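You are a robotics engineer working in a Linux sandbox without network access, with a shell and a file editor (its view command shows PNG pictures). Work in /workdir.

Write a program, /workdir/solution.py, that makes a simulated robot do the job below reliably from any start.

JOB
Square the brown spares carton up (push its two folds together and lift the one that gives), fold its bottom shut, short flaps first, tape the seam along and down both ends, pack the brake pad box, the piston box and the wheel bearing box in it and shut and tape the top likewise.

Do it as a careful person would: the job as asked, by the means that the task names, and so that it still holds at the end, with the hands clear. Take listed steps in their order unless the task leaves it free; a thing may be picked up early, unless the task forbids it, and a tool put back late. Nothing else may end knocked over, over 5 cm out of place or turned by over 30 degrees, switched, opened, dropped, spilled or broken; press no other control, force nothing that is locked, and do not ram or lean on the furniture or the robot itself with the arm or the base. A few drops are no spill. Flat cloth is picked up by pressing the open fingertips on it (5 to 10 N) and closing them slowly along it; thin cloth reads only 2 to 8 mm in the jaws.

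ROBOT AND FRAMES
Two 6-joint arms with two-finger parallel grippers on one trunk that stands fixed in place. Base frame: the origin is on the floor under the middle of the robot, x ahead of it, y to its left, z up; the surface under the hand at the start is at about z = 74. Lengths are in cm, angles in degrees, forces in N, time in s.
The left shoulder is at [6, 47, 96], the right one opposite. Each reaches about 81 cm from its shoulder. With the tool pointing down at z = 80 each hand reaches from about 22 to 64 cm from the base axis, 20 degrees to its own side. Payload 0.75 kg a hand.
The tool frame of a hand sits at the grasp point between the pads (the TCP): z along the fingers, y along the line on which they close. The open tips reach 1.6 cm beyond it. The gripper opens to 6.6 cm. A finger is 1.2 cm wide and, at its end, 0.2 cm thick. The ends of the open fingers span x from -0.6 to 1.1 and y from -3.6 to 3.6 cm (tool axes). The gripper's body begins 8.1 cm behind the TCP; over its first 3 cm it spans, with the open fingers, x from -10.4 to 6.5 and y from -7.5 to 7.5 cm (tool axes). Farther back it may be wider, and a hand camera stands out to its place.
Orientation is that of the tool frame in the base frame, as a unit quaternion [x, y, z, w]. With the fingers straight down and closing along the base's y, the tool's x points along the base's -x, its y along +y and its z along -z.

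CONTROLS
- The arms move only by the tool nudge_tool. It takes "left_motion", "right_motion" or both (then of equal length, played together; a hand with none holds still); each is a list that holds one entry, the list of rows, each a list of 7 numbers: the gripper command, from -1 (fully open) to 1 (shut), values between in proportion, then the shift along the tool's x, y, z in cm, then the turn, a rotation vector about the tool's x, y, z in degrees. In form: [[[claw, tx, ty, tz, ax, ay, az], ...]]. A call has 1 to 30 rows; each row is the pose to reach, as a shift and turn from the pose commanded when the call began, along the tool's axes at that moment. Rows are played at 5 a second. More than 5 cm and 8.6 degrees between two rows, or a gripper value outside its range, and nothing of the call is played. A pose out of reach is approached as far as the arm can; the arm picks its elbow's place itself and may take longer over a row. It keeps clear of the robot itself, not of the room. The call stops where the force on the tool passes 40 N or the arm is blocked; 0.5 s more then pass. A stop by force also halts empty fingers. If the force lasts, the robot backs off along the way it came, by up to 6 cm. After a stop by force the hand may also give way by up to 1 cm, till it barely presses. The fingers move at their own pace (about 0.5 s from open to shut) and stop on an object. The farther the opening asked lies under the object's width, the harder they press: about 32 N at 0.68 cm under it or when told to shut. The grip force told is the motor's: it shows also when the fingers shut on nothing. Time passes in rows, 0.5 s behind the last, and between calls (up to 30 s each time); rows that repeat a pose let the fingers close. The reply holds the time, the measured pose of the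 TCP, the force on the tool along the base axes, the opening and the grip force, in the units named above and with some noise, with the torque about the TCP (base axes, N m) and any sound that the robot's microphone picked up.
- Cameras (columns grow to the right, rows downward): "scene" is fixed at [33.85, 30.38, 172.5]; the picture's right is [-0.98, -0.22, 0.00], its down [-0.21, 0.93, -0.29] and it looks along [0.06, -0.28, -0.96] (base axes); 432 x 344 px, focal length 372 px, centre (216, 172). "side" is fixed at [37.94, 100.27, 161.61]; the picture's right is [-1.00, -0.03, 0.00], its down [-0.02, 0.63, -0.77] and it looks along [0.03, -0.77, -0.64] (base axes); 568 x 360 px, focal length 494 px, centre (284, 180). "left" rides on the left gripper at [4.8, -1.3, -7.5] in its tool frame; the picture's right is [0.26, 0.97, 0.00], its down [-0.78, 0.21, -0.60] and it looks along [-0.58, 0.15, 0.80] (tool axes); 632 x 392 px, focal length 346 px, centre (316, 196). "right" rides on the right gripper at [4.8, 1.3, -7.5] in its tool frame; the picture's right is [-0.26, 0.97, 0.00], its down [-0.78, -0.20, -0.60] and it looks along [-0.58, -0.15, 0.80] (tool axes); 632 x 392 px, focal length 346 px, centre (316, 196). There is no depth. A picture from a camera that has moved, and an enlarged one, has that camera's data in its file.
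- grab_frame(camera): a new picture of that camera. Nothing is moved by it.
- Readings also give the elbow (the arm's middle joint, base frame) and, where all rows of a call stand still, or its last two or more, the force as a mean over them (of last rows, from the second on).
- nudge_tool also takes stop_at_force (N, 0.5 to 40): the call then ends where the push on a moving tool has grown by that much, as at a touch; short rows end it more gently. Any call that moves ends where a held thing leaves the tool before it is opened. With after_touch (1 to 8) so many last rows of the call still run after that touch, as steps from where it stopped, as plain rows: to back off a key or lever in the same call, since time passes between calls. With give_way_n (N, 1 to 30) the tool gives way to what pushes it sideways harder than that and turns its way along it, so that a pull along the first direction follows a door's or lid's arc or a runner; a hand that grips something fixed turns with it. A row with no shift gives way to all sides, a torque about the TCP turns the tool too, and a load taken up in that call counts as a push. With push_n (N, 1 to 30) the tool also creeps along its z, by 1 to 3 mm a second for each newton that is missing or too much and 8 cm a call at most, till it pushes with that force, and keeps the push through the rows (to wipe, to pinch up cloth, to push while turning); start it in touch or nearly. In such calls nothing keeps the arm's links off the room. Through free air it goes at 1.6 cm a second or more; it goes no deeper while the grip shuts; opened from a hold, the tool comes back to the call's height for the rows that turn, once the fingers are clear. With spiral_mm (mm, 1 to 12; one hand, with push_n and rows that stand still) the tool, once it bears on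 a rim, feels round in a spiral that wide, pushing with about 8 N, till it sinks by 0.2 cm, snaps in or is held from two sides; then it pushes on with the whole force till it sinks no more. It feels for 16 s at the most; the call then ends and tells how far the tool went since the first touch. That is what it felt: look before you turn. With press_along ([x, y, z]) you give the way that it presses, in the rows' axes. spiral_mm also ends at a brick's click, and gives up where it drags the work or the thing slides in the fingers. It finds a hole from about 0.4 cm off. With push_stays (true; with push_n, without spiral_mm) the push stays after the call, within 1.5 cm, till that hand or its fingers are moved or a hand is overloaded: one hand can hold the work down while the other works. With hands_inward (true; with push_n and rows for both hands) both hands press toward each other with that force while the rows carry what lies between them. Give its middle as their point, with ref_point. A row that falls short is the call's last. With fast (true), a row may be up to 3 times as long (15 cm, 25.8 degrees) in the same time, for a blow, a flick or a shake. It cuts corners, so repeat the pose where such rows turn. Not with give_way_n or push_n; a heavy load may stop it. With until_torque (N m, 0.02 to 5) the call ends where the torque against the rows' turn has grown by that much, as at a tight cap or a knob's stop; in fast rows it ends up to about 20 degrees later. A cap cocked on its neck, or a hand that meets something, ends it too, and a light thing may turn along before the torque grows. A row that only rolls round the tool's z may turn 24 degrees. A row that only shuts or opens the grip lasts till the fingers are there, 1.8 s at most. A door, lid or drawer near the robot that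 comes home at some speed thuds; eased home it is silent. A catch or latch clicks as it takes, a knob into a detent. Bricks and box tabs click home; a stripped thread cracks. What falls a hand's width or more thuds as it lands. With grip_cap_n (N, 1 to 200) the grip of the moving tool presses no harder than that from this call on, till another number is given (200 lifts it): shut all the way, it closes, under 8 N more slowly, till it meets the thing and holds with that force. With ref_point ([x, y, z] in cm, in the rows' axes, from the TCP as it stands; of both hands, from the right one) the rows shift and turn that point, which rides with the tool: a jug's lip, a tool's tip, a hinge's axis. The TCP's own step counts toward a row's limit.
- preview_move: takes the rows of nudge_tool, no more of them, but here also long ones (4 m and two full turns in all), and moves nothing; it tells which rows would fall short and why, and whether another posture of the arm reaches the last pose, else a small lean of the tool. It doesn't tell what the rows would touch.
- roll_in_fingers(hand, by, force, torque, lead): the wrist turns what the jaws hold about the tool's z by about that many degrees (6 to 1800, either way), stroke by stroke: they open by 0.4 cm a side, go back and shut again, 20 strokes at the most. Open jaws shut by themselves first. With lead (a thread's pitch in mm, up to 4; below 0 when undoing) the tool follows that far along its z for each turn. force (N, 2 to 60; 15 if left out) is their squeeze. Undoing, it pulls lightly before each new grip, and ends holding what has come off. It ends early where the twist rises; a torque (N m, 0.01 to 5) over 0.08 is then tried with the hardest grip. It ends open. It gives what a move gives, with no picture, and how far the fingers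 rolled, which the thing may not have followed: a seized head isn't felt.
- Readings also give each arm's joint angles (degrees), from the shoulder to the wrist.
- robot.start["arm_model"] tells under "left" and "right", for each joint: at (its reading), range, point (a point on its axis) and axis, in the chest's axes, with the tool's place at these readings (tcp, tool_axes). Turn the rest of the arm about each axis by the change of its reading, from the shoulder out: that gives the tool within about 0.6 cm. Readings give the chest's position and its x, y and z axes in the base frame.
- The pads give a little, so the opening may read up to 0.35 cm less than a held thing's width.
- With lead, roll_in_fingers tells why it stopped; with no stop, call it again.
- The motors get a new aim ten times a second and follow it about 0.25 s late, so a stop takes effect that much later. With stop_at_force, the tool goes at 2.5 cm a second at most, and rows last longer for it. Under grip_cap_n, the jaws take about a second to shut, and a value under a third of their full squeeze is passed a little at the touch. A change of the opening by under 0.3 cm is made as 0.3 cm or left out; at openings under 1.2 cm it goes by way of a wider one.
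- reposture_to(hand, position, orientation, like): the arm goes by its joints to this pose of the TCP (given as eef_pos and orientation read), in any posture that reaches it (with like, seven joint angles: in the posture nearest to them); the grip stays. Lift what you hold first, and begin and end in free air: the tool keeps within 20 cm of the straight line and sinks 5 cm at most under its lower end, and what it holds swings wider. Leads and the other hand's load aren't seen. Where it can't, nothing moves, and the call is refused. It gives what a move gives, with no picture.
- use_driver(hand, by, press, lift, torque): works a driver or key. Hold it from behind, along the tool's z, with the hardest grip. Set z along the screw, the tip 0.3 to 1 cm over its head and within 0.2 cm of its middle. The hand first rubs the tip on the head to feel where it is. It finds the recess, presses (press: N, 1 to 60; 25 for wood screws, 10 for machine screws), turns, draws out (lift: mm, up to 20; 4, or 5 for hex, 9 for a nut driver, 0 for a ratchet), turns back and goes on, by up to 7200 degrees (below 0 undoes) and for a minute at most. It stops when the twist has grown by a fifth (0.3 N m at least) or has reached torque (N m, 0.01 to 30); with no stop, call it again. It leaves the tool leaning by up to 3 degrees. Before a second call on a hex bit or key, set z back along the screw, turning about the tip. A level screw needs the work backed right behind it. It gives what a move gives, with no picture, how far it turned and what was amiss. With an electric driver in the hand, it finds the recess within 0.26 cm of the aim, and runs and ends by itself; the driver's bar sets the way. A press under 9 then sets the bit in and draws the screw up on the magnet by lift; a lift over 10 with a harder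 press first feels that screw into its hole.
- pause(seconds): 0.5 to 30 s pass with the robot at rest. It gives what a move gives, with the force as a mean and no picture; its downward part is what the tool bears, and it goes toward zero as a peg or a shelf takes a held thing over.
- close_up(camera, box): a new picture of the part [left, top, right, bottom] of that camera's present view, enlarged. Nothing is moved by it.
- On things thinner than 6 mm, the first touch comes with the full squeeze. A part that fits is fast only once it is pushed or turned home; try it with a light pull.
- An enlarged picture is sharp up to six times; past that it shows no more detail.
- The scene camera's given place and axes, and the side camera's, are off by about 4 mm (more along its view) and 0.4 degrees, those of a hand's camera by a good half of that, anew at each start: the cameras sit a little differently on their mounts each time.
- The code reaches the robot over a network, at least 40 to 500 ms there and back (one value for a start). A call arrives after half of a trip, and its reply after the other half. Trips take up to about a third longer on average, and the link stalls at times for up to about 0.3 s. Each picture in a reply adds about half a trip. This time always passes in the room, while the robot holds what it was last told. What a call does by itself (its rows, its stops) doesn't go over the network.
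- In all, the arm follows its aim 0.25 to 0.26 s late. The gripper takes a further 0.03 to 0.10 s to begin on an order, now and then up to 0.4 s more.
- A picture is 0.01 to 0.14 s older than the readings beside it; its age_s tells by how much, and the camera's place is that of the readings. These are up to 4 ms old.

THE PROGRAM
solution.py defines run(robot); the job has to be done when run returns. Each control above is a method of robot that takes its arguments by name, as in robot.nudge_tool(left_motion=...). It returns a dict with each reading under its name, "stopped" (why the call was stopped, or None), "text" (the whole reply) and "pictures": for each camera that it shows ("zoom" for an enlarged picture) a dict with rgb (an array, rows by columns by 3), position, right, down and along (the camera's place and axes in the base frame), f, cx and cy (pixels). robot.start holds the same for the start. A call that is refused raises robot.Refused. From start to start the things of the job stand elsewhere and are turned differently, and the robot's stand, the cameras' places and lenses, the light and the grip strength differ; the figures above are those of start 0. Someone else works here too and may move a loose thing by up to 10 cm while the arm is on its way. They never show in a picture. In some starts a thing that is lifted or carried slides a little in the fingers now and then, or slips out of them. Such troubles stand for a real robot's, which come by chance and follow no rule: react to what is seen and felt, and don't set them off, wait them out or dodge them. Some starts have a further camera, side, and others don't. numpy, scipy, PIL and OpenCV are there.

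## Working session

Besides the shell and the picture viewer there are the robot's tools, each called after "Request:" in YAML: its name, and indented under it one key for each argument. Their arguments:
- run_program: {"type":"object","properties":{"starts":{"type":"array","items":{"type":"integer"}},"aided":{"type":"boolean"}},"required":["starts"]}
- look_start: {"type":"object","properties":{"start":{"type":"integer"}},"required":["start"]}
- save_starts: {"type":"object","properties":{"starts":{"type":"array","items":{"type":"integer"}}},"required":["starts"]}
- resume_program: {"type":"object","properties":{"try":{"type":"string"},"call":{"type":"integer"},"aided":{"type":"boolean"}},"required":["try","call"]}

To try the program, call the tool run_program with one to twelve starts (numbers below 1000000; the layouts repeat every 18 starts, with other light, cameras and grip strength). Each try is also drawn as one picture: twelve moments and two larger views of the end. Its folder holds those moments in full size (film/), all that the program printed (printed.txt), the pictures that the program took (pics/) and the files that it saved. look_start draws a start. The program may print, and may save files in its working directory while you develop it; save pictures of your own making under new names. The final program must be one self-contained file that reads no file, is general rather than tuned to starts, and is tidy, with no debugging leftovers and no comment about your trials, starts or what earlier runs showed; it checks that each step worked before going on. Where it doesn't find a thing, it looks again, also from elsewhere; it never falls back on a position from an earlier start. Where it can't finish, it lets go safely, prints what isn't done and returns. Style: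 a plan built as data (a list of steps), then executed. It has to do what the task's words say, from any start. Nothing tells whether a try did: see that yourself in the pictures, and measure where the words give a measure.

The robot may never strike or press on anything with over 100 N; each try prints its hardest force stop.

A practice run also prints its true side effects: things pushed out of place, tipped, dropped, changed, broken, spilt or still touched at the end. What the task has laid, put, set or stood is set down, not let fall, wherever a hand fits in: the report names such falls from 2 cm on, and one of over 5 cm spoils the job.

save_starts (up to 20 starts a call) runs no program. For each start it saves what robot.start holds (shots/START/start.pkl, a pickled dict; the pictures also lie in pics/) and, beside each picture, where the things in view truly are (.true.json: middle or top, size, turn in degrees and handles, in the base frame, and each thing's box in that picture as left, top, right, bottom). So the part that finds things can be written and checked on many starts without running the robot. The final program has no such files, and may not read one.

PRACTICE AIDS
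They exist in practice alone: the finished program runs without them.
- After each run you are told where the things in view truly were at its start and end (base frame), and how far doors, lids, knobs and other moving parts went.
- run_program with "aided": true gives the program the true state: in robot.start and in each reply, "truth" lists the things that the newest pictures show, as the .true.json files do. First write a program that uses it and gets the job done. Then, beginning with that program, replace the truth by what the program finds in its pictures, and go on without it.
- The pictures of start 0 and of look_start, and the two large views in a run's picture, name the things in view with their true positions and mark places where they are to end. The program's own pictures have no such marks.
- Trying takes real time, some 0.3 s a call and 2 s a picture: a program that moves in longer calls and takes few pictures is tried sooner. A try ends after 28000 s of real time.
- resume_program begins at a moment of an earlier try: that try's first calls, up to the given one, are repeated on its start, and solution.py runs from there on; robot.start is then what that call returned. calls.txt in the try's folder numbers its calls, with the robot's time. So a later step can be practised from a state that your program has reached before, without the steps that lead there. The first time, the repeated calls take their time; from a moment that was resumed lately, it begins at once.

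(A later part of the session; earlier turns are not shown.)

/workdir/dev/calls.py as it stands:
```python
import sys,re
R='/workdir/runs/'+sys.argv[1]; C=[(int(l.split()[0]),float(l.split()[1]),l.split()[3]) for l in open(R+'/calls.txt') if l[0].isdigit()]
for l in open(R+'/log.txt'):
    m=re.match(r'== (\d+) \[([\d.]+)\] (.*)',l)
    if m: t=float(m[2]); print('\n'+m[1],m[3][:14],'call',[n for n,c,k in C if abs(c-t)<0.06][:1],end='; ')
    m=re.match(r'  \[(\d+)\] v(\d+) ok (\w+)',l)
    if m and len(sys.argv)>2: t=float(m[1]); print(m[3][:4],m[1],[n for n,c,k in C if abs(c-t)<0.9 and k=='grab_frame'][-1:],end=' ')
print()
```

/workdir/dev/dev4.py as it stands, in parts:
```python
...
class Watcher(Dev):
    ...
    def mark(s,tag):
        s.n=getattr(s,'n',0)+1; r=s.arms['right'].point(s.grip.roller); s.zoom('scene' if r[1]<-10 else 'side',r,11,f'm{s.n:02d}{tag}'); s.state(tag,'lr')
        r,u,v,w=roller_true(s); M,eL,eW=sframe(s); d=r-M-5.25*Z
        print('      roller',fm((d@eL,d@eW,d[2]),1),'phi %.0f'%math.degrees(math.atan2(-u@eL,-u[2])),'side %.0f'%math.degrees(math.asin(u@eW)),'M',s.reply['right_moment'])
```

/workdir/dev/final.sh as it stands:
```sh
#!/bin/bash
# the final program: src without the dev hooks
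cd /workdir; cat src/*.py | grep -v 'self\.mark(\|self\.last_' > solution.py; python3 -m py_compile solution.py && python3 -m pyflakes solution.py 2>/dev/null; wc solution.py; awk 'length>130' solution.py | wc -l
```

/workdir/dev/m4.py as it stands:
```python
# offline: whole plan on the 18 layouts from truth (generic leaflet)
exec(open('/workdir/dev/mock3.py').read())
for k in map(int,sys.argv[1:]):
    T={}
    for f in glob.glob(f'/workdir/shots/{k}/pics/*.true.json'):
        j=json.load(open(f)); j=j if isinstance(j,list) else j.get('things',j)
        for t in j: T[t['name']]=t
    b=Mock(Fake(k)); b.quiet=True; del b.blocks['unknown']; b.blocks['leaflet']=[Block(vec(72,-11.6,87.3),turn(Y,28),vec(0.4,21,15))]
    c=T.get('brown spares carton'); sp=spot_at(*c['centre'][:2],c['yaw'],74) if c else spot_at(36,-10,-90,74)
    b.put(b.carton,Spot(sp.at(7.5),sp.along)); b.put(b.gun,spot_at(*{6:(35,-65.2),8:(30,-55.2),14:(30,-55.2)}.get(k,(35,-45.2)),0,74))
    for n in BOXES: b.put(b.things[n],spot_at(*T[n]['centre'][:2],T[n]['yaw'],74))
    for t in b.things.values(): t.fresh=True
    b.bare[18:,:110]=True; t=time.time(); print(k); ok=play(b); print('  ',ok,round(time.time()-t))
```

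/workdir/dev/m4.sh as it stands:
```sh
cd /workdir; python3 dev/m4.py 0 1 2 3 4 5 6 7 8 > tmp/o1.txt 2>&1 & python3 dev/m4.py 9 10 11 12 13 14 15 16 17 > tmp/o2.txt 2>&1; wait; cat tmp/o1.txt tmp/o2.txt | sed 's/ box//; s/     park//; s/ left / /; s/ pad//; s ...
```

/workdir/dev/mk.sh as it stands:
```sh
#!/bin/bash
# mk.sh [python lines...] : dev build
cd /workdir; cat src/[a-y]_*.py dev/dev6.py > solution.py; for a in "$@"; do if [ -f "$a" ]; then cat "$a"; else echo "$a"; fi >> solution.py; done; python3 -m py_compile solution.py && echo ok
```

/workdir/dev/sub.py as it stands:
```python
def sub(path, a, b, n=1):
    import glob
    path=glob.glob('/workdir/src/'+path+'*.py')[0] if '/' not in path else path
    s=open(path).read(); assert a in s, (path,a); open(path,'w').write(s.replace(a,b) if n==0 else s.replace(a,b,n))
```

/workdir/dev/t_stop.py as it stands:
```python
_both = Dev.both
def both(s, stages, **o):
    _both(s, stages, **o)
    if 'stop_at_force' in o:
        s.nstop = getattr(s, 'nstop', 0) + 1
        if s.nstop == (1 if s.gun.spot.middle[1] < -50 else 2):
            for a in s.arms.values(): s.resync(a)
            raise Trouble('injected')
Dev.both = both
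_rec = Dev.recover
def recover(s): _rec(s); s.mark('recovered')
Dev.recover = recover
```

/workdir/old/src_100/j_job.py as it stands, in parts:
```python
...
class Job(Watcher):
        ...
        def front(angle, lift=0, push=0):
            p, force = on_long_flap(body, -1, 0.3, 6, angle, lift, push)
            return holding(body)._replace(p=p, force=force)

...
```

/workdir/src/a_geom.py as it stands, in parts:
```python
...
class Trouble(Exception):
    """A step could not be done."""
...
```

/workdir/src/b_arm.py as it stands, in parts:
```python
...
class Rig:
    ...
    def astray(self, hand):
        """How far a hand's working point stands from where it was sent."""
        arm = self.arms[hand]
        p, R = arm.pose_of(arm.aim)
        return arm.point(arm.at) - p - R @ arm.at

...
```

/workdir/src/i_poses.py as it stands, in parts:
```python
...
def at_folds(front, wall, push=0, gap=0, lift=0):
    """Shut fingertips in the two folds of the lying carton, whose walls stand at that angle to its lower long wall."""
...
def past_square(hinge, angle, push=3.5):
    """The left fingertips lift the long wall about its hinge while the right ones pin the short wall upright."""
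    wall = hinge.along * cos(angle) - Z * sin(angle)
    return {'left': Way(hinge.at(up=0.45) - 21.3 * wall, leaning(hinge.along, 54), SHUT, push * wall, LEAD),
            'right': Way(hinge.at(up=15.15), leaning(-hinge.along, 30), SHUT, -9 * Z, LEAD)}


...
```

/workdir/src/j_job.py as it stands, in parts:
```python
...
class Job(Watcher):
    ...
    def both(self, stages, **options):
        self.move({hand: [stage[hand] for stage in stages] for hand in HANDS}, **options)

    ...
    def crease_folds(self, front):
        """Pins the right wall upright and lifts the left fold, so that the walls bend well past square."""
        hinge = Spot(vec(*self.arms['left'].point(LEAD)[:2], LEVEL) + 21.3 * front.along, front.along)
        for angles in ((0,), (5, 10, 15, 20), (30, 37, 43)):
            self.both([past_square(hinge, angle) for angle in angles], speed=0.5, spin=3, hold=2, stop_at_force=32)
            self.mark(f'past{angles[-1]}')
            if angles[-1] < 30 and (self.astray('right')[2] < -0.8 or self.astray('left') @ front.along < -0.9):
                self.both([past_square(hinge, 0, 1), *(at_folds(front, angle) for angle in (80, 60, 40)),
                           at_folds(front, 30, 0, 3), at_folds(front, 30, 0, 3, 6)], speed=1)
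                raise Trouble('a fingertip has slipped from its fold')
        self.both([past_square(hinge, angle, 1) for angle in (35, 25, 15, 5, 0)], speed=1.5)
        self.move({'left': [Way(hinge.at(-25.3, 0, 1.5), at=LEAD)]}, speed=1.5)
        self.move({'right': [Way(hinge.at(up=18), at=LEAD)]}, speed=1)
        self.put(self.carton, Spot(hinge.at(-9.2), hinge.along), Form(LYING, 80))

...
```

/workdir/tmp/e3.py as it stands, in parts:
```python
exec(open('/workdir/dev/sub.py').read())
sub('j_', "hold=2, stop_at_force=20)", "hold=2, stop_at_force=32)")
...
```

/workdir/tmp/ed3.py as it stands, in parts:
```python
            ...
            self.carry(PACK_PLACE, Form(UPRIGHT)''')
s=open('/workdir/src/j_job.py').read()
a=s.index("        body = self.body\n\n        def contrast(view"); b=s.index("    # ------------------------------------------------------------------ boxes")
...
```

```bash
cd /workdir && cat > tmp/e4.py <<'EOF'
exec(open('/workdir/dev/sub.py').read())
s=open('/workdir/src/j_job.py').read()
a=s.index("        for angles in ((0,), (5, 10, 15, 20)"); b=s.index("        self.both([past_square(hinge, angle, 1) for angle in (35")
sub('j_', s[a:b], """        try:
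            for angles in ((0,), (5, 10, 15, 20), (30, 37, 43)):
                self.both([past_square(hinge, angle) for angle in angles], speed=0.5, spin=3, hold=2, stop_at_force=32)
                self.mark(f'past{angles[-1]}')
                if angles[-1] < 30 and (self.astray('right')[2] < -0.8 or self.astray('left') @ front.along < -0.9):
                    raise Trouble('a fingertip has slipped from its fold')
        except Trouble:
            self.both([past_square(hinge, 0, 1), *(at_folds(front, angle) for angle in (80, 60, 40)),
                       at_folds(front, 30, 0, 3), at_folds(front, 30, 0, 3, 6)], speed=1)
            raise
""")
EOF
python3 tmp/e4.py
python3 dev/calls.py 159_start144 x | cut -c1-200; bash dev/mk.sh "FROM='159_start144'" "UNTIL=4" dev/t_stop.py
```

```text
0 calibrate the  call []; 
1 find the thing call [45]; cart 111 [62] tape 111 [62] brak 111 [62] pist 111 [62] whee 111 [62] 
2 square the car call [61]; brak 148 [77] whee 173 [92] cart 199 [108] 
ok
```

Request:
resume_program:
  try: "159_start144"
  call: 107
  aided: true

```text
start 144: the program ran to its end; ended at 489 s after 156 calls; force stops 0; side effects: none; picture: runs/160_start144/film.png
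truly, at the start (base frame, cm): brown spares carton middle [44.7, -6.8, 74.2], turned -95.0 degrees; brake pad box middle [35.7, 30.8, 75.5], turned -66.0 degrees; brown spares carton inside top [40.2, -6.5, 81.8], turned -95.0 degrees; piston box middle [56.8, 17.9, 76.6], turned -100.0 degrees; wheel bearing box middle [49.8, 30.1, 75.4], turned -20.0 degrees; brown spares carton left bottom flap middle [36.5, -3.1, 74.8], turned to 0.0 degrees (shut 90.0, open 0.0); brown spares carton front bottom flap middle [35.8, -6.1, 74.2], turned to 0.0 degrees (shut 90.0, open 0.0); brown spares carton left wall middle [44.9, -3.8, 74.8], turned to 2.0 degrees (shut 90.0, open 0.0); brown spares carton back bottom flap middle [34.5, -21.0, 75.1], turned to 0.0 degrees (shut 90.0, open 0.0); brown spares carton back wall middle [43.3, -21.8, 75.1], turned to 178.0 degrees (shut 90.0, open 0.0); brown spares carton left top flap middle [53.4, -4.6, 74.8], turned to 0.0 degrees (shut 90.0, open 0.0); brown spares carton front top flap middle [53.5, -7.6, 74.2], turned to 0.0 degrees (shut 90.0, open 0.0); brown spares carton back top flap middle [52.2, -22.6, 75.1], turned to 0.0 degrees (shut 90.0, open 0.0); leaflet middle [71.5, -12.5, 87.3], turned -109.0 degrees; red tape gun middle [44.4, -43.5, 76.9], turned 0.0 degrees
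truly, at the end (base frame, cm): brown spares carton middle [32.6, 0.8, 86.6], turned -92.0 degrees; brake pad box middle [36.5, 35.8, 75.5], turned -180.0 degrees; brown spares carton inside top [40.3, 0.5, 91.1], turned -92.0 degrees; piston box middle [56.8, 17.9, 76.6], turned -100.0 degrees; wheel bearing box middle [52.6, 31.5, 75.4], turned -1.0 degrees; brown spares carton right bottom flap middle [39.9, -10.5, 95.1], turned to 0.0 degrees (shut 90.0, open 0.0); brown spares carton left bottom flap middle [40.6, 10.9, 95.1], turned to 0.4 degrees (shut 90.0, open 0.0); brown spares carton front bottom flap middle [32.6, 0.8, 95.5], turned to 0.0 degrees (shut 90.0, open 0.0); brown spares carton back bottom flap middle [47.9, -0.3, 95.5], turned to 0.0 degrees (shut 90.0, open 0.0); brown spares carton right wall middle [40.0, -10.5, 86.6], turned to 87.6 degrees (shut 90.0, open 0.0); brown spares carton left wall middle [40.6, 10.9, 86.6], turned to 87.6 degrees (shut 90.0, open 0.0); brown spares carton back wall middle [47.9, -0.3, 86.6], turned to 92.4 degrees (shut 90.0, open 0.0); brown spares carton right top flap middle [39.9, -10.5, 78.2], turned to 0.0 degrees (shut 90.0, open 0.0); brown spares carton left top flap middle [40.6, 10.9, 78.2], turned to 0.0 degrees (shut 90.0, open 0.0); brown spares carton front top flap middle [32.6, 0.8, 77.8], turned to 0.0 degrees (shut 90.0, open 0.0)
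truly, parts that move: brown spares carton left bottom flap turns from 90 (shut) to 0 (open) degrees: 0 at the start, 0 to 0.4 on the way, 0.4 at the end; brown spares carton front bottom flap turns from 90 (shut) to 0 (open) degrees: 0 at the start, 0 to 0 on the way, 0 at the end; brown spares carton left wall turns from 90 (shut) to 0 (open) degrees: 2 at the start, 2 to 132.6 on the way, 87.6 at the end; brown spares carton back bottom flap turns from 90 (shut) to 0 (open) degrees: 0 at the start, 0 to 0 on the way, 0 at the end; brown spares carton back wall turns from 90 (shut) to 0 (open) degrees: 178 at the start, 47.4 to 178 on the way, 92.4 at the end; brown spares carton left top flap turns from 90 (shut) to 0 (open) degrees: 0 at the start, 0 to 0 on the way, 0 at the end; brown spares carton front top flap turns from 90 (shut) to 0 (open) degrees: 0 at the start, 0 to 0 on the way, 0 at the end; brown spares carton back top flap turns from 90 (shut) to 0 (open) degrees: 0 at the start, 0 to 0 on the way, 0 at the end
reached step 4 of 13
```

```bash
cd /workdir && cat > dev/lg.sh <<'EOF'
#!/bin/bash
# short log: lg.sh RUN [maxlines]
grep -v "confirm [bpw]\|out of reach" /workdir/runs/$1/log.txt | sed 's/ b([^)]*) t([^)]*)//; s/ next.* W/ W/; s/ firm [0-9]*//' | cut -c1-120 | head -${2:-40}
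EOF
bash dev/lg.sh 160_start144
```

```text
resumed 199.0 199.0
== 2 [199.0] square the carton up
  [210] v31 confirm carton 0/94148 err(-0.61 0.35 -0.17)
  [215.9] push  C(42.2 -5.7 74.7) y-91 W(2) |l e(0.4 0.0 -0.1) F(0 17 1) |r e(0.2 0.1 0.0) F(-4 -18 0)
  [218.6] give  C(42.2 -9.2 74.7) y-84 W(2) |l e(-2.5 -3.5 0.2) F(0 0 -1) |r e(-1.7 3.3 0.6) F(0 0 -4)
  [221.8] mid  C(42.2 -9.2 74.7) y-84 W(2) |l e(-1.1 -1.8 0.2) F(4 -3 -3) |r e(-0.8 1.7 0.5) F(0 0 -3)
Trouble at "square the carton up": the fold has not given
  [231.2] recovered  C(42.2 -9.9 74.7) y-83 W(2) |l e(0.1 0.0 -0.0) F(3 -2 -3) |r e(-0.1 -0.1 0.1) F(3 1 -3)
  [243] v33 ok carton (2 0 0 0) (41.5 -9.5 -82.4) err(-0.61 0.44 0.62) mis 0.022 W(2)
  [247] v34 ok brake   (35.6 36.1 0.4) err(-0.91 0.35 0.39) mis 0.000
  [252] v35 ok piston  (56.0 18.4 81.0) err(-0.77 0.50 0.95) mis 0.000
  [256] v36 ok wheel   (51.7 31.9 -0.4) err(-0.89 0.44 0.65) mis 0.000
  [264] v38 confirm carton 0/149737 err(-0.61 0.44 0.62)
  [280] v40 ok carton (2 0 0 0) (41.0 -5.8 -89.2) err(-0.64 0.33 0.76) mis 0.020 W(2)
  [292] v42 confirm carton 0/95609 err(-0.64 0.33 0.76)
  [299.5] push  C(41.7 -6.2 74.7) y-90 W(2) |l e(0.4 -0.1 -0.1) F(-1 21 2) |r e(0.5 0.0 0.0) F(-3 -22 2)
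  [302.0] give  C(41.7 -6.1 75.5) y-89 W(9) |l e(0.2 -0.1 -0.1) F(0 20 -1) |r e(0.5 0.1 0.3) F(4 -18 -3)
  [305.3] mid  C(41.5 -5.2 78.4) y-89 W(32) |l e(-0.1 -0.1 -0.1) F(2 6 -4) |r e(0.4 0.1 0.4) F(0 -10 0)
  [311.0] risen  C(40.8 0.9 82.3) y-90 W(88) |l e(-0.3 -0.1 -0.1) F(2 1 1) |r e(-0.1 0.3 0.3) F(-4 -6 0)
  [312.9] past0  C(41.0 1.1 82.2) y-90 W(91) |l e(0.0 -0.0 0.0) F(2 3 3) |r e(0.1 -0.3 -0.3) F(-2 -4 12)
Trouble at "square the carton up": injected
  [330.4] recovered  C(41.8 -4.2 79.5) y-92 W(43) |l e(0.5 -0.9 2.2) F(1 -1 -3) |r e(-0.1 0.1 -0.2) F(0 0 -3)
  [342] v44 ok carton (44 0 0 0) (41.1 -3.7 -91.7) err(-0.71 0.51 0.26) mis 0.011 W(43)
  [347] v45 ok brake   (35.6 36.2 -0.3) err(-0.92 0.40 -0.32) mis 0.000
  [352] v46 ok piston  (56.0 18.4 80.3) err(-0.75 0.51 0.30) mis 0.000
  [355] v47 ok wheel   (51.7 31.9 -0.2) err(-0.95 0.44 0.83) mis 0.000
  [362] v49 confirm carton 0/158259 err(-0.71 0.51 0.26)
  [381] v51 ok carton (13 0 0 0) (41.0 -3.8 -91.6) err(-0.60 0.37 0.44) mis 0.015 W(13)
  [394] v53 confirm carton 5/98796 err(-0.60 0.37 0.44)
  [400.2] push  C(41.6 -4.4 76.1) y-92 W(13) |l e(0.0 -0.1 -0.1) F(-3 5 1) |r e(0.2 -0.2 0.2) F(-4 -3 2)
  [402.7] give  C(41.7 -4.2 76.8) y-92 W(19) |l e(0.1 -0.1 -0.1) F(-1 4 1) |r e(0.2 -0.0 0.3) F(-1 -4 -4)
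  [404.8] mid  C(41.7 -3.4 78.5) y-92 W(33) |l e(0.0 -0.1 -0.1) F(3 2 2) |r e(0.0 0.2 0.6) F(0 -3 -3)
  [410.5] risen  C(41.2 2.5 82.4) y-92 W(89) |l e(-0.6 -0.5 -0.1) F(0 2 2) |r e(-0.3 0.1 0.3) F(-5 -4 1)
  [412.5] past0  C(41.3 2.4 82.2) y-92 W(90) |l e(0.0 -0.1 0.0) F(0 6 5) |r e(0.2 -0.5 -0.3) F(0 -2 6)
  [417.5] past20  C(41.0 1.6 85.7) y-90 W(110) |l e(-0.5 -0.4 -0.3) F(0 1 -5) |r e(0.2 -0.6 -0.3) F(-2 -3 5)
  [422.6] past43  C(40.9 -0.6 89.1) y-89 W(133) |l e(-0.5 -0.3 -0.8) F(1 0 -4) |r e(0.1 -0.6 -0.5) F(0 -2 4)
  [440] v55 ok carton (80 0 0 0) (40.3 1.8 -89.2) err(-0.64 0.39 0.79) mis 0.025 W(79)
== 3 [439.9] stand it bottom up
  [444] v56 ok piston  (56.0 18.4 81.1) err(-0.75 0.54 1.13) mis 0.000
  [462] v58 confirm carton 0/227335 err(-0.64 0.39 0.79)
```

```bash
cd /workdir; bash dev/m4.sh | grep -c True; bash dev/final.sh; cp solution.py old/final_161.py; rm -rf old/src_161; cp -r src old/src_161; df -h /workdir | tail -1
```

```text
18
  2003  12591 104272 solution.py
0
/dev/vda        252G  4.9G   77G   6% /
```

Request:
run_program:
  starts: [146,147,148,149,150,151]

```text
start 146: the program ran to its end; ended at 1478 s after 562 calls; force stops 0; side effects: none; picture: runs/161_start146/film.png
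truly, at the start (base frame, cm): brake pad box middle [51.9, 9.3, 75.5], turned -140.0 degrees; brown spares carton inside top [28.6, -6.9, 81.8], turned -85.0 degrees; piston box middle [36.2, 22.0, 76.6], turned -92.0 degrees; wheel bearing box middle [57.2, 26.5, 75.4], turned -11.0 degrees; brown spares carton left top flap middle [41.3, -2.8, 74.8], turned to 0.0 degrees (shut 90.0, open 0.0); brown spares carton left wall middle [32.8, -3.5, 74.8], turned to 2.0 degrees (shut 90.0, open 0.0); brown spares carton left bottom flap middle [24.4, -4.3, 74.8], turned to 0.0 degrees (shut 90.0, open 0.0); brown spares carton front bottom flap middle [24.2, -7.3, 74.2], turned to 0.0 degrees (shut 90.0, open 0.0); brown spares carton front top flap middle [41.9, -5.8, 74.2], turned to 0.0 degrees (shut 90.0, open 0.0); brown spares carton back bottom flap middle [25.6, -22.3, 75.1], turned to 0.0 degrees (shut 90.0, open 0.0); brown spares carton back wall middle [34.4, -21.5, 75.1], turned to 178.0 degrees (shut 90.0, open 0.0); brown spares carton back top flap middle [43.3, -20.7, 75.1], turned to 0.0 degrees (shut 90.0, open 0.0)
truly, at the end (base frame, cm): brown spares carton middle [46.3, -17.4, 79.2], turned -101.0 degrees; brake pad box middle [40.6, -12.7, 76.2], turned -155.0 degrees; brown spares carton inside top [38.8, -16.0, 74.8], turned -101.0 degrees; piston box middle [40.1, -20.6, 77.3], turned 127.0 degrees; wheel bearing box middle [41.1, -12.1, 79.1], turned 26.0 degrees; brown spares carton right top flap middle [37.5, -22.7, 83.9], turned to 90.0 degrees (shut 90.0, open 0.0); brown spares carton back top flap middle [35.0, -15.3, 84.3], turned to 90.2 degrees (shut 90.0, open 0.0); brown spares carton right wall middle [36.8, -26.5, 79.2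], turned to 89.9 degrees (shut 90.0, open 0.0); brown spares carton front top flap middle [42.6, -16.7, 84.3], turned to 90.3 degrees (shut 90.0, open 0.0); brown spares carton back wall middle [31.2, -14.6, 79.2], turned to 90.1 degrees (shut 90.0, open 0.0); brown spares carton left top flap middle [40.0, -9.2, 83.9], turned to 90.0 degrees (shut 90.0, open 0.0); brown spares carton back bottom flap middle [35.0, -15.3, 74.2], turned to 90.0 degrees (shut 90.0, open 0.0); brown spares carton front bottom flap middle [42.6, -16.7, 74.2], turned to 90.0 degrees (shut 90.0, open 0.0); red tape gun middle [43.5, -48.5, 76.9], turned -1.0 degrees; brown spares carton left wall middle [40.7, -5.5, 79.2], turned to 89.9 degrees (shut 90.0, open 0.0); brown spares carton left bottom flap middle [40.0, -9.2, 74.5], turned to 89.7 degrees (shut 90.0, open 0.0)
truly, parts that move: brown spares carton left top flap turns from 90 (shut) to 0 (open) degrees: 0 at the start, 0 to 115.2 on the way, 90 at the end; brown spares carton left wall turns from 90 (shut) to 0 (open) degrees: 2 at the start, 2 to 135 on the way, 89.9 at the end; brown spares carton left bottom flap turns from 90 (shut) to 0 (open) degrees: 0 at the start, 0 to 114.6 on the way, 89.7 at the end; brown spares carton front bottom flap turns from 90 (shut) to 0 (open) degrees: 0 at the start, 0 to 90.3 on the way, 90 at the end; brown spares carton front top flap turns from 90 (shut) to 0 (open) degrees: 0 at the start, -2.1 to 90.3 on the way, 90.3 at the end; brown spares carton back bottom flap turns from 90 (shut) to 0 (open) degrees: 0 at the start, 0 to 90.3 on the way, 90 at the end; brown spares carton back wall turns from 90 (shut) to 0 (open) degrees: 178 at the start, 45 to 178 on the way, 90.1 at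 the end; brown spares carton back top flap turns from 90 (shut) to 0 (open) degrees: 0 at the start, -0.6 to 90.3 on the way, 90.2 at the end
The job is done.

start 147: the program ran to its end; ended at 1416 s after 549 calls; force stops 0; side effects: none; picture: runs/161_start147/film.png
truly, at the start (base frame, cm): brown spares carton middle [39.0, -11.1, 74.2], turned -85.0 degrees; brake pad box middle [31.1, 6.3, 75.5], turned -100.0 degrees; brown spares carton inside top [34.6, -11.5, 81.8], turned -85.0 degrees; piston box middle [51.5, 17.2, 76.6], turned 5.0 degrees; wheel bearing box middle [51.8, 4.7, 75.4], turned -7.0 degrees; brown spares carton back top flap middle [49.2, -25.2, 75.1], turned to 0.0 degrees (shut 90.0, open 0.0); brown spares carton back wall middle [40.4, -26.0, 75.1], turned to 178.0 degrees (shut 90.0, open 0.0); brown spares carton right wall middle [40.7, -29.0, 74.4], turned to 2.0 degrees (shut 90.0, open 0.0); brown spares carton back bottom flap middle [31.5, -26.8, 75.1], turned to 0.0 degrees (shut 90.0, open 0.0); brown spares carton right bottom flap middle [32.2, -29.8, 74.4], turned to -0.0 degrees (shut 90.0, open 0.0); brown spares carton front top flap middle [47.9, -10.3, 74.2], turned to 0.0 degrees (shut 90.0, open 0.0); brown spares carton left wall middle [38.8, -8.1, 74.8], turned to 2.0 degrees (shut 90.0, open 0.0); brown spares carton left top flap middle [47.2, -7.3, 74.8], turned to 0.0 degrees (shut 90.0, open 0.0); brown spares carton left bottom flap middle [30.3, -8.8, 74.8], turned to 0.0 degrees (shut 90.0, open 0.0); brown spares carton front bottom flap middle [30.2, -11.9, 74.2], turned to 0.0 degrees (shut 90.0, open 0.0); red tape gun middle [49.4, -58.5, 76.9], turned 0.0 degrees
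truly, at the end (base frame, cm): brown spares carton middle [46.7, -17.3, 79.2], turned -100.0 degrees; brake pad box middle [41.1, -12.4, 76.2], turned -151.0 degrees; brown spares carton inside top [39.1, -15.9, 74.8], turned -100.0 degrees; piston box middle [40.1, -21.4, 77.3], turned -52.0 degrees; wheel bearing box middle [41.0, -12.7, 79.1], turned 27.0 degrees; brown spares carton right top flap middle [37.9, -22.7, 83.9], turned to 90.0 degrees (shut 90.0, open 0.0); brown spares carton back top flap middle [35.3, -15.4, 84.3], turned to 90.3 degrees (shut 90.0, open 0.0); brown spares carton right wall middle [37.3, -26.5, 79.2], turned to 89.7 degrees (shut 90.0, open 0.0); brown spares carton front top flap middle [42.9, -16.6, 84.3], turned to 90.3 degrees (shut 90.0, open 0.0); brown spares carton back wall middle [31.5, -14.7, 79.2], turned to 90.3 degrees (shut 90.0, open 0.0); brown spares carton left top flap middle [40.3, -9.2, 83.9], turned to 90.0 degrees (shut 90.0, open 0.0); brown spares carton right bottom flap middle [37.9, -22.7, 74.5], turned to 89.7 degrees (shut 90.0, open 0.0); brown spares carton back bottom flap middle [35.3, -15.4, 74.2], turned to 90.0 degrees (shut 90.0, open 0.0); brown spares carton front bottom flap middle [42.9, -16.6, 74.2], turned to 90.0 degrees (shut 90.0, open 0.0); brown spares carton left wall middle [40.9, -5.5, 79.2], turned to 89.7 degrees (shut 90.0, open 0.0); brown spares carton left bottom flap middle [40.3, -9.2, 74.5], turned to 89.7 degrees (shut 90.0, open 0.0)
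truly, parts that move: brown spares carton back top flap turns from 90 (shut) to 0 (open) degrees: 0 at the start, -0.6 to 90.3 on the way, 90.3 at the end; brown spares carton back wall turns from 90 (shut) to 0 (open) degrees: 178 at the start, 45 to 178 on the way, 90.3 at the end; brown spares carton right wall turns from 90 (shut) to 0 (open) degrees: 2 at the start, 2 to 135 on the way, 89.7 at the end; brown spares carton back bottom flap turns from 90 (shut) to 0 (open) degrees: 0 at the start, 0 to 90.4 on the way, 90 at the end; brown spares carton right bottom flap turns from 90 (shut) to 0 (open) degrees: -0 at the start, -0 to 115 on the way, 89.7 at the end; brown spares carton front top flap turns from 90 (shut) to 0 (open) degrees: 0 at the start, -3.4 to 90.4 on the way, 90.3 at the end; brown spares carton left wall turns from 90 (shut) to 0 (open) degrees: 2 at the start, 2 to 135 on the way, 89.7 at the end; brown spares carton left top flap turns from 90 (shut) to 0 (open) degrees: 0 at the start, 0 to 114.5 on the way, 90 at the end
The job is done.

start 148: the program ran to its end; ended at 1643 s after 711 calls; force stops 0; side effects: none; picture: runs/161_start148/film.png
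truly, at the start (base frame, cm): brown spares carton middle [40.5, -6.9, 74.2], turned -85.0 degrees; brake pad box middle [35.1, 12.4, 75.5], turned 23.0 degrees; brown spares carton inside top [36.0, -7.3, 81.8], turned -85.0 degrees; piston box middle [50.8, 12.8, 76.6], turned 3.0 degrees; wheel bearing box middle [61.9, 7.6, 75.4], turned 135.0 degrees; brown spares carton back bottom flap middle [32.9, -22.6, 75.1], turned to 0.0 degrees (shut 90.0, open 0.0); brown spares carton front bottom flap middle [31.6, -7.6, 74.2], turned to 0.0 degrees (shut 90.0, open 0.0); brown spares carton left bottom flap middle [31.7, -4.6, 74.8], turned to 0.0 degrees (shut 90.0, open 0.0); brown spares carton back wall middle [41.7, -21.8, 75.1], turned to 178.0 degrees (shut 90.0, open 0.0); brown spares carton right bottom flap middle [33.5, -25.5, 74.4], turned to -0.0 degrees (shut 90.0, open 0.0); brown spares carton left wall middle [40.2, -3.9, 74.8], turned to 2.0 degrees (shut 90.0, open 0.0); brown spares carton right wall middle [42.0, -24.8, 74.4], turned to 2.0 degrees (shut 90.0, open 0.0); brown spares carton back top flap middle [50.6, -21.1, 75.1], turned to 0.0 degrees (shut 90.0, open 0.0); brown spares carton left top flap middle [48.7, -3.2, 74.8], turned to 0.0 degrees (shut 90.0, open 0.0); brown spares carton front top flap middle [49.3, -6.1, 74.2], turned to 0.0 degrees (shut 90.0, open 0.0)
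truly, at the end (base frame, cm): brown spares carton middle [47.6, -16.4, 79.2], turned -100.0 degrees; brake pad box middle [42.5, -11.5, 76.2], turned 29.0 degrees; brown spares carton inside top [40.0, -15.1, 74.8], turned -100.0 degrees; piston box middle [41.7, -19.9, 77.3], turned -52.0 degrees; wheel bearing box middle [42.7, -11.5, 79.1], turned -154.0 degrees; brown spares carton right top flap middle [38.8, -21.9, 83.9], turned to 90.0 degrees (shut 90.0, open 0.0); brown spares carton back top flap middle [36.2, -14.5, 84.3], turned to 90.2 degrees (shut 90.0, open 0.0); brown spares carton right wall middle [38.2, -25.7, 79.2], turned to 89.7 degrees (shut 90.0, open 0.0); brown spares carton front top flap middle [43.8, -15.8, 84.3], turned to 90.3 degrees (shut 90.0, open 0.0); brown spares carton back wall middle [32.4, -13.9, 79.2], turned to 90.3 degrees (shut 90.0, open 0.0); brown spares carton left top flap middle [41.1, -8.4, 83.9], turned to 90.0 degrees (shut 90.0, open 0.0); brown spares carton right bottom flap middle [38.8, -21.9, 74.5], turned to 89.7 degrees (shut 90.0, open 0.0); brown spares carton back bottom flap middle [36.2, -14.5, 74.2], turned to 90.0 degrees (shut 90.0, open 0.0); brown spares carton front bottom flap middle [43.8, -15.8, 74.2], turned to 90.0 degrees (shut 90.0, open 0.0); brown spares carton left wall middle [41.8, -4.6, 79.2], turned to 89.7 degrees (shut 90.0, open 0.0); brown spares carton left bottom flap middle [41.1, -8.4, 74.5], turned to 89.7 degrees (shut 90.0, open 0.0)
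truly, parts that move: brown spares carton back bottom flap turns from 90 (shut) to 0 (open) degrees: 0 at the start, 0 to 90.4 on the way, 90 at the end; brown spares carton front bottom flap turns from 90 (shut) to 0 (open) degrees: 0 at the start, 0 to 90.3 on the way, 90 at the end; brown spares carton left bottom flap turns from 90 (shut) to 0 (open) degrees: 0 at the start, 0 to 114.7 on the way, 89.7 at the end; brown spares carton back wall turns from 90 (shut) to 0 (open) degrees: 178 at the start, 45.2 to 178 on the way, 90.3 at the end; brown spares carton right bottom flap turns from 90 (shut) to 0 (open) degrees: -0 at the start, -0 to 115.2 on the way, 89.7 at the end; brown spares carton left wall turns from 90 (shut) to 0 (open) degrees: 2 at the start, 2 to 134.8 on the way, 89.7 at the end; brown spares carton right wall turns from 90 (shut) to 0 (open) degrees: 2 at the start, 2 to 134.8 on the way, 89.7 at the end; brown spares carton back top flap turns from 90 (shut) to 0 (open) degrees: 0 at the start, -1.3 to 90.3 on the way, 90.2 at the end
Trouble at "square the carton up": stopped in row 7 (left hand): the held thing left the tool; the commanded pose is now the measured one
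Trouble at "square the carton up": stopped in row 4 (left hand): the held thing left the tool; the commanded pose is now the measured one
Trouble at "square the carton up": stopped in row 6 (left hand): the held thing left the tool; the commanded pose is now the measured one
Trouble at "tape its bottom": the tape gun could not be made out in the fingers
The job is done.

start 149: the program ran to its end; ended at 1402 s after 612 calls; force stops 0; side effects: none; picture: runs/161_start149/film.png
truly, at the start (base frame, cm): brown spares carton middle [38.3, -10.9, 74.2], turned -77.0 degrees; brake pad box middle [32.5, 8.5, 75.5], turned 80.0 degrees; brown spares carton inside top [34.0, -11.9, 81.8], turned -77.0 degrees; piston box middle [42.3, 27.4, 76.6], turned 59.0 degrees; wheel bearing box middle [55.1, 9.6, 75.4], turned -143.0 degrees; brown spares carton left wall middle [37.7, -7.9, 74.8], turned to 2.0 degrees (shut 90.0, open 0.0); brown spares carton left bottom flap middle [29.4, -9.9, 74.8], turned to 0.0 degrees (shut 90.0, open 0.0); brown spares carton left top flap middle [45.9, -6.0, 74.8], turned to 0.0 degrees (shut 90.0, open 0.0); brown spares carton front bottom flap middle [29.7, -12.9, 74.2], turned to 0.0 degrees (shut 90.0, open 0.0); brown spares carton front top flap middle [47.0, -8.8, 74.2], turned to 0.0 degrees (shut 90.0, open 0.0); brown spares carton back bottom flap middle [33.1, -27.5, 75.1], turned to 0.0 degrees (shut 90.0, open 0.0); brown spares carton back wall middle [41.8, -25.5, 75.1], turned to 178.0 degrees (shut 90.0, open 0.0); brown spares carton back top flap middle [50.4, -23.4, 75.1], turned to 0.0 degrees (shut 90.0, open 0.0)
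truly, at the end (base frame, cm): brown spares carton middle [46.8, -17.0, 79.2], turned -100.0 degrees; brake pad box middle [41.3, -12.2, 76.2], turned 26.0 degrees; brown spares carton inside top [39.2, -15.7, 74.8], turned -100.0 degrees; piston box middle [40.5, -20.8, 77.3], turned -53.0 degrees; wheel bearing box middle [41.4, -12.6, 79.1], turned -154.0 degrees; brown spares carton right top flap middle [38.0, -22.4, 83.9], turned to 90.0 degrees (shut 90.0, open 0.0); brown spares carton back top flap middle [35.4, -15.0, 84.3], turned to 90.2 degrees (shut 90.0, open 0.0); brown spares carton right wall middle [37.3, -26.2, 79.2], turned to 89.8 degrees (shut 90.0, open 0.0); brown spares carton front top flap middle [43.0, -16.4, 84.3], turned to 90.3 degrees (shut 90.0, open 0.0); brown spares carton back wall middle [31.7, -14.3, 79.2], turned to 90.2 degrees (shut 90.0, open 0.0); brown spares carton left top flap middle [40.4, -8.9, 83.9], turned to 90.0 degrees (shut 90.0, open 0.0); brown spares carton back bottom flap middle [35.4, -15.0, 74.2], turned to 90.0 degrees (shut 90.0, open 0.0); brown spares carton front bottom flap middle [43.0, -16.4, 74.2], turned to 90.0 degrees (shut 90.0, open 0.0); brown spares carton left wall middle [41.1, -5.2, 79.2], turned to 89.8 degrees (shut 90.0, open 0.0); brown spares carton left bottom flap middle [40.4, -8.9, 74.5], turned to 89.7 degrees (shut 90.0, open 0.0); red tape gun middle [48.4, -48.4, 76.9], turned -1.0 degrees
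truly, parts that move: brown spares carton left wall turns from 90 (shut) to 0 (open) degrees: 2 at the start, 2 to 133.8 on the way, 89.8 at the end; brown spares carton left bottom flap turns from 90 (shut) to 0 (open) degrees: 0 at the start, 0 to 114.5 on the way, 89.7 at the end; brown spares carton left top flap turns from 90 (shut) to 0 (open) degrees: 0 at the start, 0 to 115.2 on the way, 90 at the end; brown spares carton front bottom flap turns from 90 (shut) to 0 (open) degrees: 0 at the start, 0 to 90.3 on the way, 90 at the end; brown spares carton front top flap turns from 90 (shut) to 0 (open) degrees: 0 at the start, -0.3 to 90.4 on the way, 90.3 at the end; brown spares carton back bottom flap turns from 90 (shut) to 0 (open) degrees: 0 at the start, 0 to 90.4 on the way, 90 at the end; brown spares carton back wall turns from 90 (shut) to 0 (open) degrees: 178 at the start, 46.2 to 178 on the way, 90.2 at the end; brown spares carton back top flap turns from 90 (shut) to 0 (open) degrees: 0 at the start, -1.4 to 90.3 on the way, 90.2 at the end
Trouble at "tape its bottom": stopped in row 11 (right hand): the held thing left the tool; the commanded pose is now the measured one
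Trouble at "tape its bottom": stopped in row 19 (right hand): the held thing left the tool; the commanded pose is now the measured one
The job is done.

start 150: the program ran to its end; ended at 523 s after 262 calls; force stops 0; side effects: none; picture: runs/161_start150/film.png
truly, at the start (base frame, cm): brown spares carton middle [38.6, -24.8, 74.2], turned -87.0 degrees; brake pad box middle [33.4, 3.3, 75.5], turned 171.0 degrees; brown spares carton inside top [34.1, -25.0, 81.8], turned -87.0 degrees; piston box middle [45.3, 0.6, 76.6], turned -82.0 degrees; wheel bearing box middle [54.9, -2.2, 75.4], turned -18.0 degrees; brown spares carton back wall middle [39.3, -39.8, 75.1], turned to 178.0 degrees (shut 90.0, open 0.0); brown spares carton back bottom flap middle [30.4, -40.2, 75.1], turned to 0.0 degrees (shut 90.0, open 0.0); brown spares carton left wall middle [38.4, -21.8, 74.8], turned to 2.0 degrees (shut 90.0, open 0.0); brown spares carton front bottom flap middle [29.7, -25.2, 74.2], turned to 0.0 degrees (shut 90.0, open 0.0); brown spares carton left bottom flap middle [29.9, -22.2, 74.8], turned to 0.0 degrees (shut 90.0, open 0.0); brown spares carton back top flap middle [48.1, -39.3, 75.1], turned to 0.0 degrees (shut 90.0, open 0.0); brown spares carton front top flap middle [47.4, -24.4, 74.2], turned to 0.0 degrees (shut 90.0, open 0.0); brown spares carton left top flap middle [46.9, -21.4, 74.8], turned to 0.0 degrees (shut 90.0, open 0.0); red tape gun middle [49.4, -63.5, 76.9], turned 0.0 degrees
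truly, at the end (base frame, cm): brown spares carton middle [38.6, -24.8, 74.2], turned -87.0 degrees; brake pad box middle [33.5, -2.6, 76.5], turned 177.0 degrees; brown spares carton inside top [34.1, -25.0, 81.8], turned -87.0 degrees; piston box middle [54.4, 21.9, 76.6], turned -92.0 degrees; wheel bearing box middle [46.3, 31.7, 75.4], turned -1.0 degrees; brown spares carton left bottom flap middle [29.9, -22.2, 74.8], turned to 0.0 degrees (shut 90.0, open 0.0); brown spares carton front bottom flap middle [29.7, -25.2, 74.2], turned to 0.0 degrees (shut 90.0, open 0.0); brown spares carton back bottom flap middle [30.4, -40.2, 75.1], turned to 0.0 degrees (shut 90.0, open 0.0); brown spares carton left wall middle [38.4, -21.8, 74.8], turned to 2.0 degrees (shut 90.0, open 0.0); brown spares carton back wall middle [39.3, -39.8, 75.1], turned to 178.0 degrees (shut 90.0, open 0.0); brown spares carton left top flap middle [46.9, -21.4, 74.8], turned to 0.0 degrees (shut 90.0, open 0.0); brown spares carton front top flap middle [47.4, -24.4, 74.2], turned to 0.0 degrees (shut 90.0, open 0.0); brown spares carton back top flap middle [48.1, -39.3, 75.1], turned to 0.0 degrees (shut 90.0, open 0.0)
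truly, parts that move: brown spares carton back wall turns from 90 (shut) to 0 (open) degrees: 178 at the start, 178 to 178 on the way, 178 at the end; brown spares carton back bottom flap turns from 90 (shut) to 0 (open) degrees: 0 at the start, 0 to 0 on the way, 0 at the end; brown spares carton left wall turns from 90 (shut) to 0 (open) degrees: 2 at the start, 2 to 2 on the way, 2 at the end; brown spares carton front bottom flap turns from 90 (shut) to 0 (open) degrees: 0 at the start, 0 to 0 on the way, 0 at the end; brown spares carton left bottom flap turns from 90 (shut) to 0 (open) degrees: 0 at the start, 0 to 0 on the way, 0 at the end; brown spares carton back top flap turns from 90 (shut) to 0 (open) degrees: 0 at the start, 0 to 0 on the way, 0 at the end; brown spares carton front top flap turns from 90 (shut) to 0 (open) degrees: 0 at the start, 0 to 0 on the way, 0 at the end; brown spares carton left top flap turns from 90 (shut) to 0 (open) degrees: 0 at the start, 0 to 0 on the way, 0 at the end
Trouble at "square the carton up": the fingers have not closed on the brake pad box
Trouble at "square the carton up": the brake pad box is not where it was seen
Trouble at "square the carton up": the brake pad box is not where it was seen
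Trouble at "square the carton up": the brake pad box is not where it was seen
Trouble at "square the carton up": the brake pad box is not where it was seen
Trouble at "square the carton up": the brake pad box is not where it was seen
Trouble at "square the carton up": the brake pad box is not where it was seen
Trouble at "square the carton up": the brake pad box is not where it was seen
Not done: square the carton up; stand it bottom up; fold its bottom shut; tape its bottom; turn it over; pack the brake pad box; pack the piston box; pack the wheel bearing box; fold its top shut; tape its top; take the hands away

start 151: the program ran to its end; ended at 1153 s after 548 calls; force stops 0; side effects: spares carton right is still touched; picture: runs/161_start151/film.png
truly, at the start (base frame, cm): brown spares carton middle [47.7, -10.1, 74.2], turned -103.0 degrees; brake pad box middle [37.7, 9.3, 75.5], turned 137.0 degrees; brown spares carton inside top [43.4, -9.1, 81.8], turned -103.0 degrees; piston box middle [56.2, 9.7, 76.6], turned -161.0 degrees; wheel bearing box middle [59.7, 22.7, 75.4], turned -140.0 degrees; brown spares carton front bottom flap middle [39.1, -8.1, 74.2], turned to 0.0 degrees (shut 90.0, open 0.0); brown spares carton left bottom flap middle [40.2, -5.3, 74.8], turned to 0.0 degrees (shut 90.0, open 0.0); brown spares carton back bottom flap middle [35.7, -22.7, 75.1], turned to 0.0 degrees (shut 90.0, open 0.0); brown spares carton left wall middle [48.4, -7.2, 74.8], turned to 2.0 degrees (shut 90.0, open 0.0); brown spares carton back wall middle [44.4, -24.7, 75.1], turned to 178.0 degrees (shut 90.0, open 0.0); brown spares carton right bottom flap middle [35.4, -25.7, 74.4], turned to -0.0 degrees (shut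 90.0, open 0.0); brown spares carton right wall middle [43.7, -27.7, 74.4], turned to 2.0 degrees (shut 90.0, open 0.0); brown spares carton left top flap middle [56.7, -9.1, 74.8], turned to 0.0 degrees (shut 90.0, open 0.0); brown spares carton front top flap middle [56.4, -12.1, 74.2], turned to 0.0 degrees (shut 90.0, open 0.0); brown spares carton back top flap middle [53.0, -26.7, 75.1], turned to 0.0 degrees (shut 90.0, open 0.0); brown spares carton right top flap middle [52.0, -29.6, 74.4], turned to -0.0 degrees (shut 90.0, open 0.0)
truly, at the end (base frame, cm): brown spares carton middle [26.3, -18.6, 86.2], turned -149.0 degrees; brake pad box middle [43.2, 36.1, 75.5], turned -179.0 degrees; brown spares carton inside top [29.7, -25.1, 91.1], turned -149.0 degrees; piston box middle [55.5, 34.0, 76.6], turned 151.0 degrees; wheel bearing box middle [59.7, 22.7, 75.4], turned -140.0 degrees; brown spares carton back bottom flap middle [31.1, -28.8, 91.9], turned to 88.6 degrees (shut 90.0, open 0.0); brown spares carton left bottom flap middle [35.2, -21.6, 91.9], turned to 89.7 degrees (shut 90.0, open 0.0); brown spares carton front bottom flap middle [27.7, -21.8, 91.6], turned to 88.6 degrees (shut 90.0, open 0.0); brown spares carton right bottom flap middle [23.7, -29.0, 90.7], turned to 89.7 degrees (shut 90.0, open 0.0); brown spares carton back wall middle [33.6, -32.0, 87.0], turned to 92.6 degrees (shut 90.0, open 0.0); brown spares carton left wall middle [39.1, -19.8, 87.6], turned to 87.4 degrees (shut 90.0, open 0.0); brown spares carton right wall middle [20.8, -30.8, 85.6], turned to 87.4 degrees (shut 90.0, open 0.0); brown spares carton back top flap middle [34.5, -32.0, 78.2], turned to 0.8 degrees (shut 90.0, open 0.0); brown spares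 carton left top flap middle [40.0, -19.8, 79.1], turned to 0.0 degrees (shut 90.0, open 0.0); brown spares carton right top flap middle [21.7, -30.8, 77.2], turned to -0.0 degrees (shut 90.0, open 0.0); brown spares carton front top flap middle [27.3, -18.6, 77.4], turned to 1.2 degrees (shut 90.0, open 0.0)
truly, parts that move: brown spares carton front bottom flap turns from 90 (shut) to 0 (open) degrees: 0 at the start, 0 to 90.3 on the way, 88.6 at the end; brown spares carton left bottom flap turns from 90 (shut) to 0 (open) degrees: 0 at the start, 0 to 113.4 on the way, 89.7 at the end; brown spares carton back bottom flap turns from 90 (shut) to 0 (open) degrees: 0 at the start, 0 to 90.4 on the way, 88.6 at the end; brown spares carton left wall turns from 90 (shut) to 0 (open) degrees: 2 at the start, 2 to 134.5 on the way, 87.4 at the end; brown spares carton back wall turns from 90 (shut) to 0 (open) degrees: 178 at the start, 45.5 to 178 on the way, 92.6 at the end; brown spares carton right bottom flap turns from 90 (shut) to 0 (open) degrees: -0 at the start, -0 to 114.9 on the way, 89.7 at the end; brown spares carton right wall turns from 90 (shut) to 0 (open) degrees: 2 at the start, 2 to 134.5 on the way, 87.4 at the end; brown spares carton left top flap turns from 90 (shut) to 0 (open) degrees: 0 at the start, 0 to 0 on the way, 0 at the end
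Trouble at "tape its bottom": the tape does not come off the roll
Trouble at "tape its bottom": the left arm has no room at [ 43. -18.  87.]
Trouble at "tape its bottom": the left arm has no room at [ 43. -18.  87.]
Trouble at "tape its bottom": the left arm has no room at [ 43. -18.  87.]
Trouble at "tape its bottom": the left arm has no room at [ 43. -18.  87.]
Trouble at "tape its bottom": the left arm has no room at [ 43. -18.  87.]
Trouble at "tape its bottom": the left arm has no room at [ 43. -18.  87.]
Trouble at "tape its bottom": the left arm has no room at [ 43. -18.  87.]
Not done: tape its bottom; turn it over; pack the brake pad box; pack the piston box; pack the wheel bearing box; fold its top shut; tape its top; take the hands away
```

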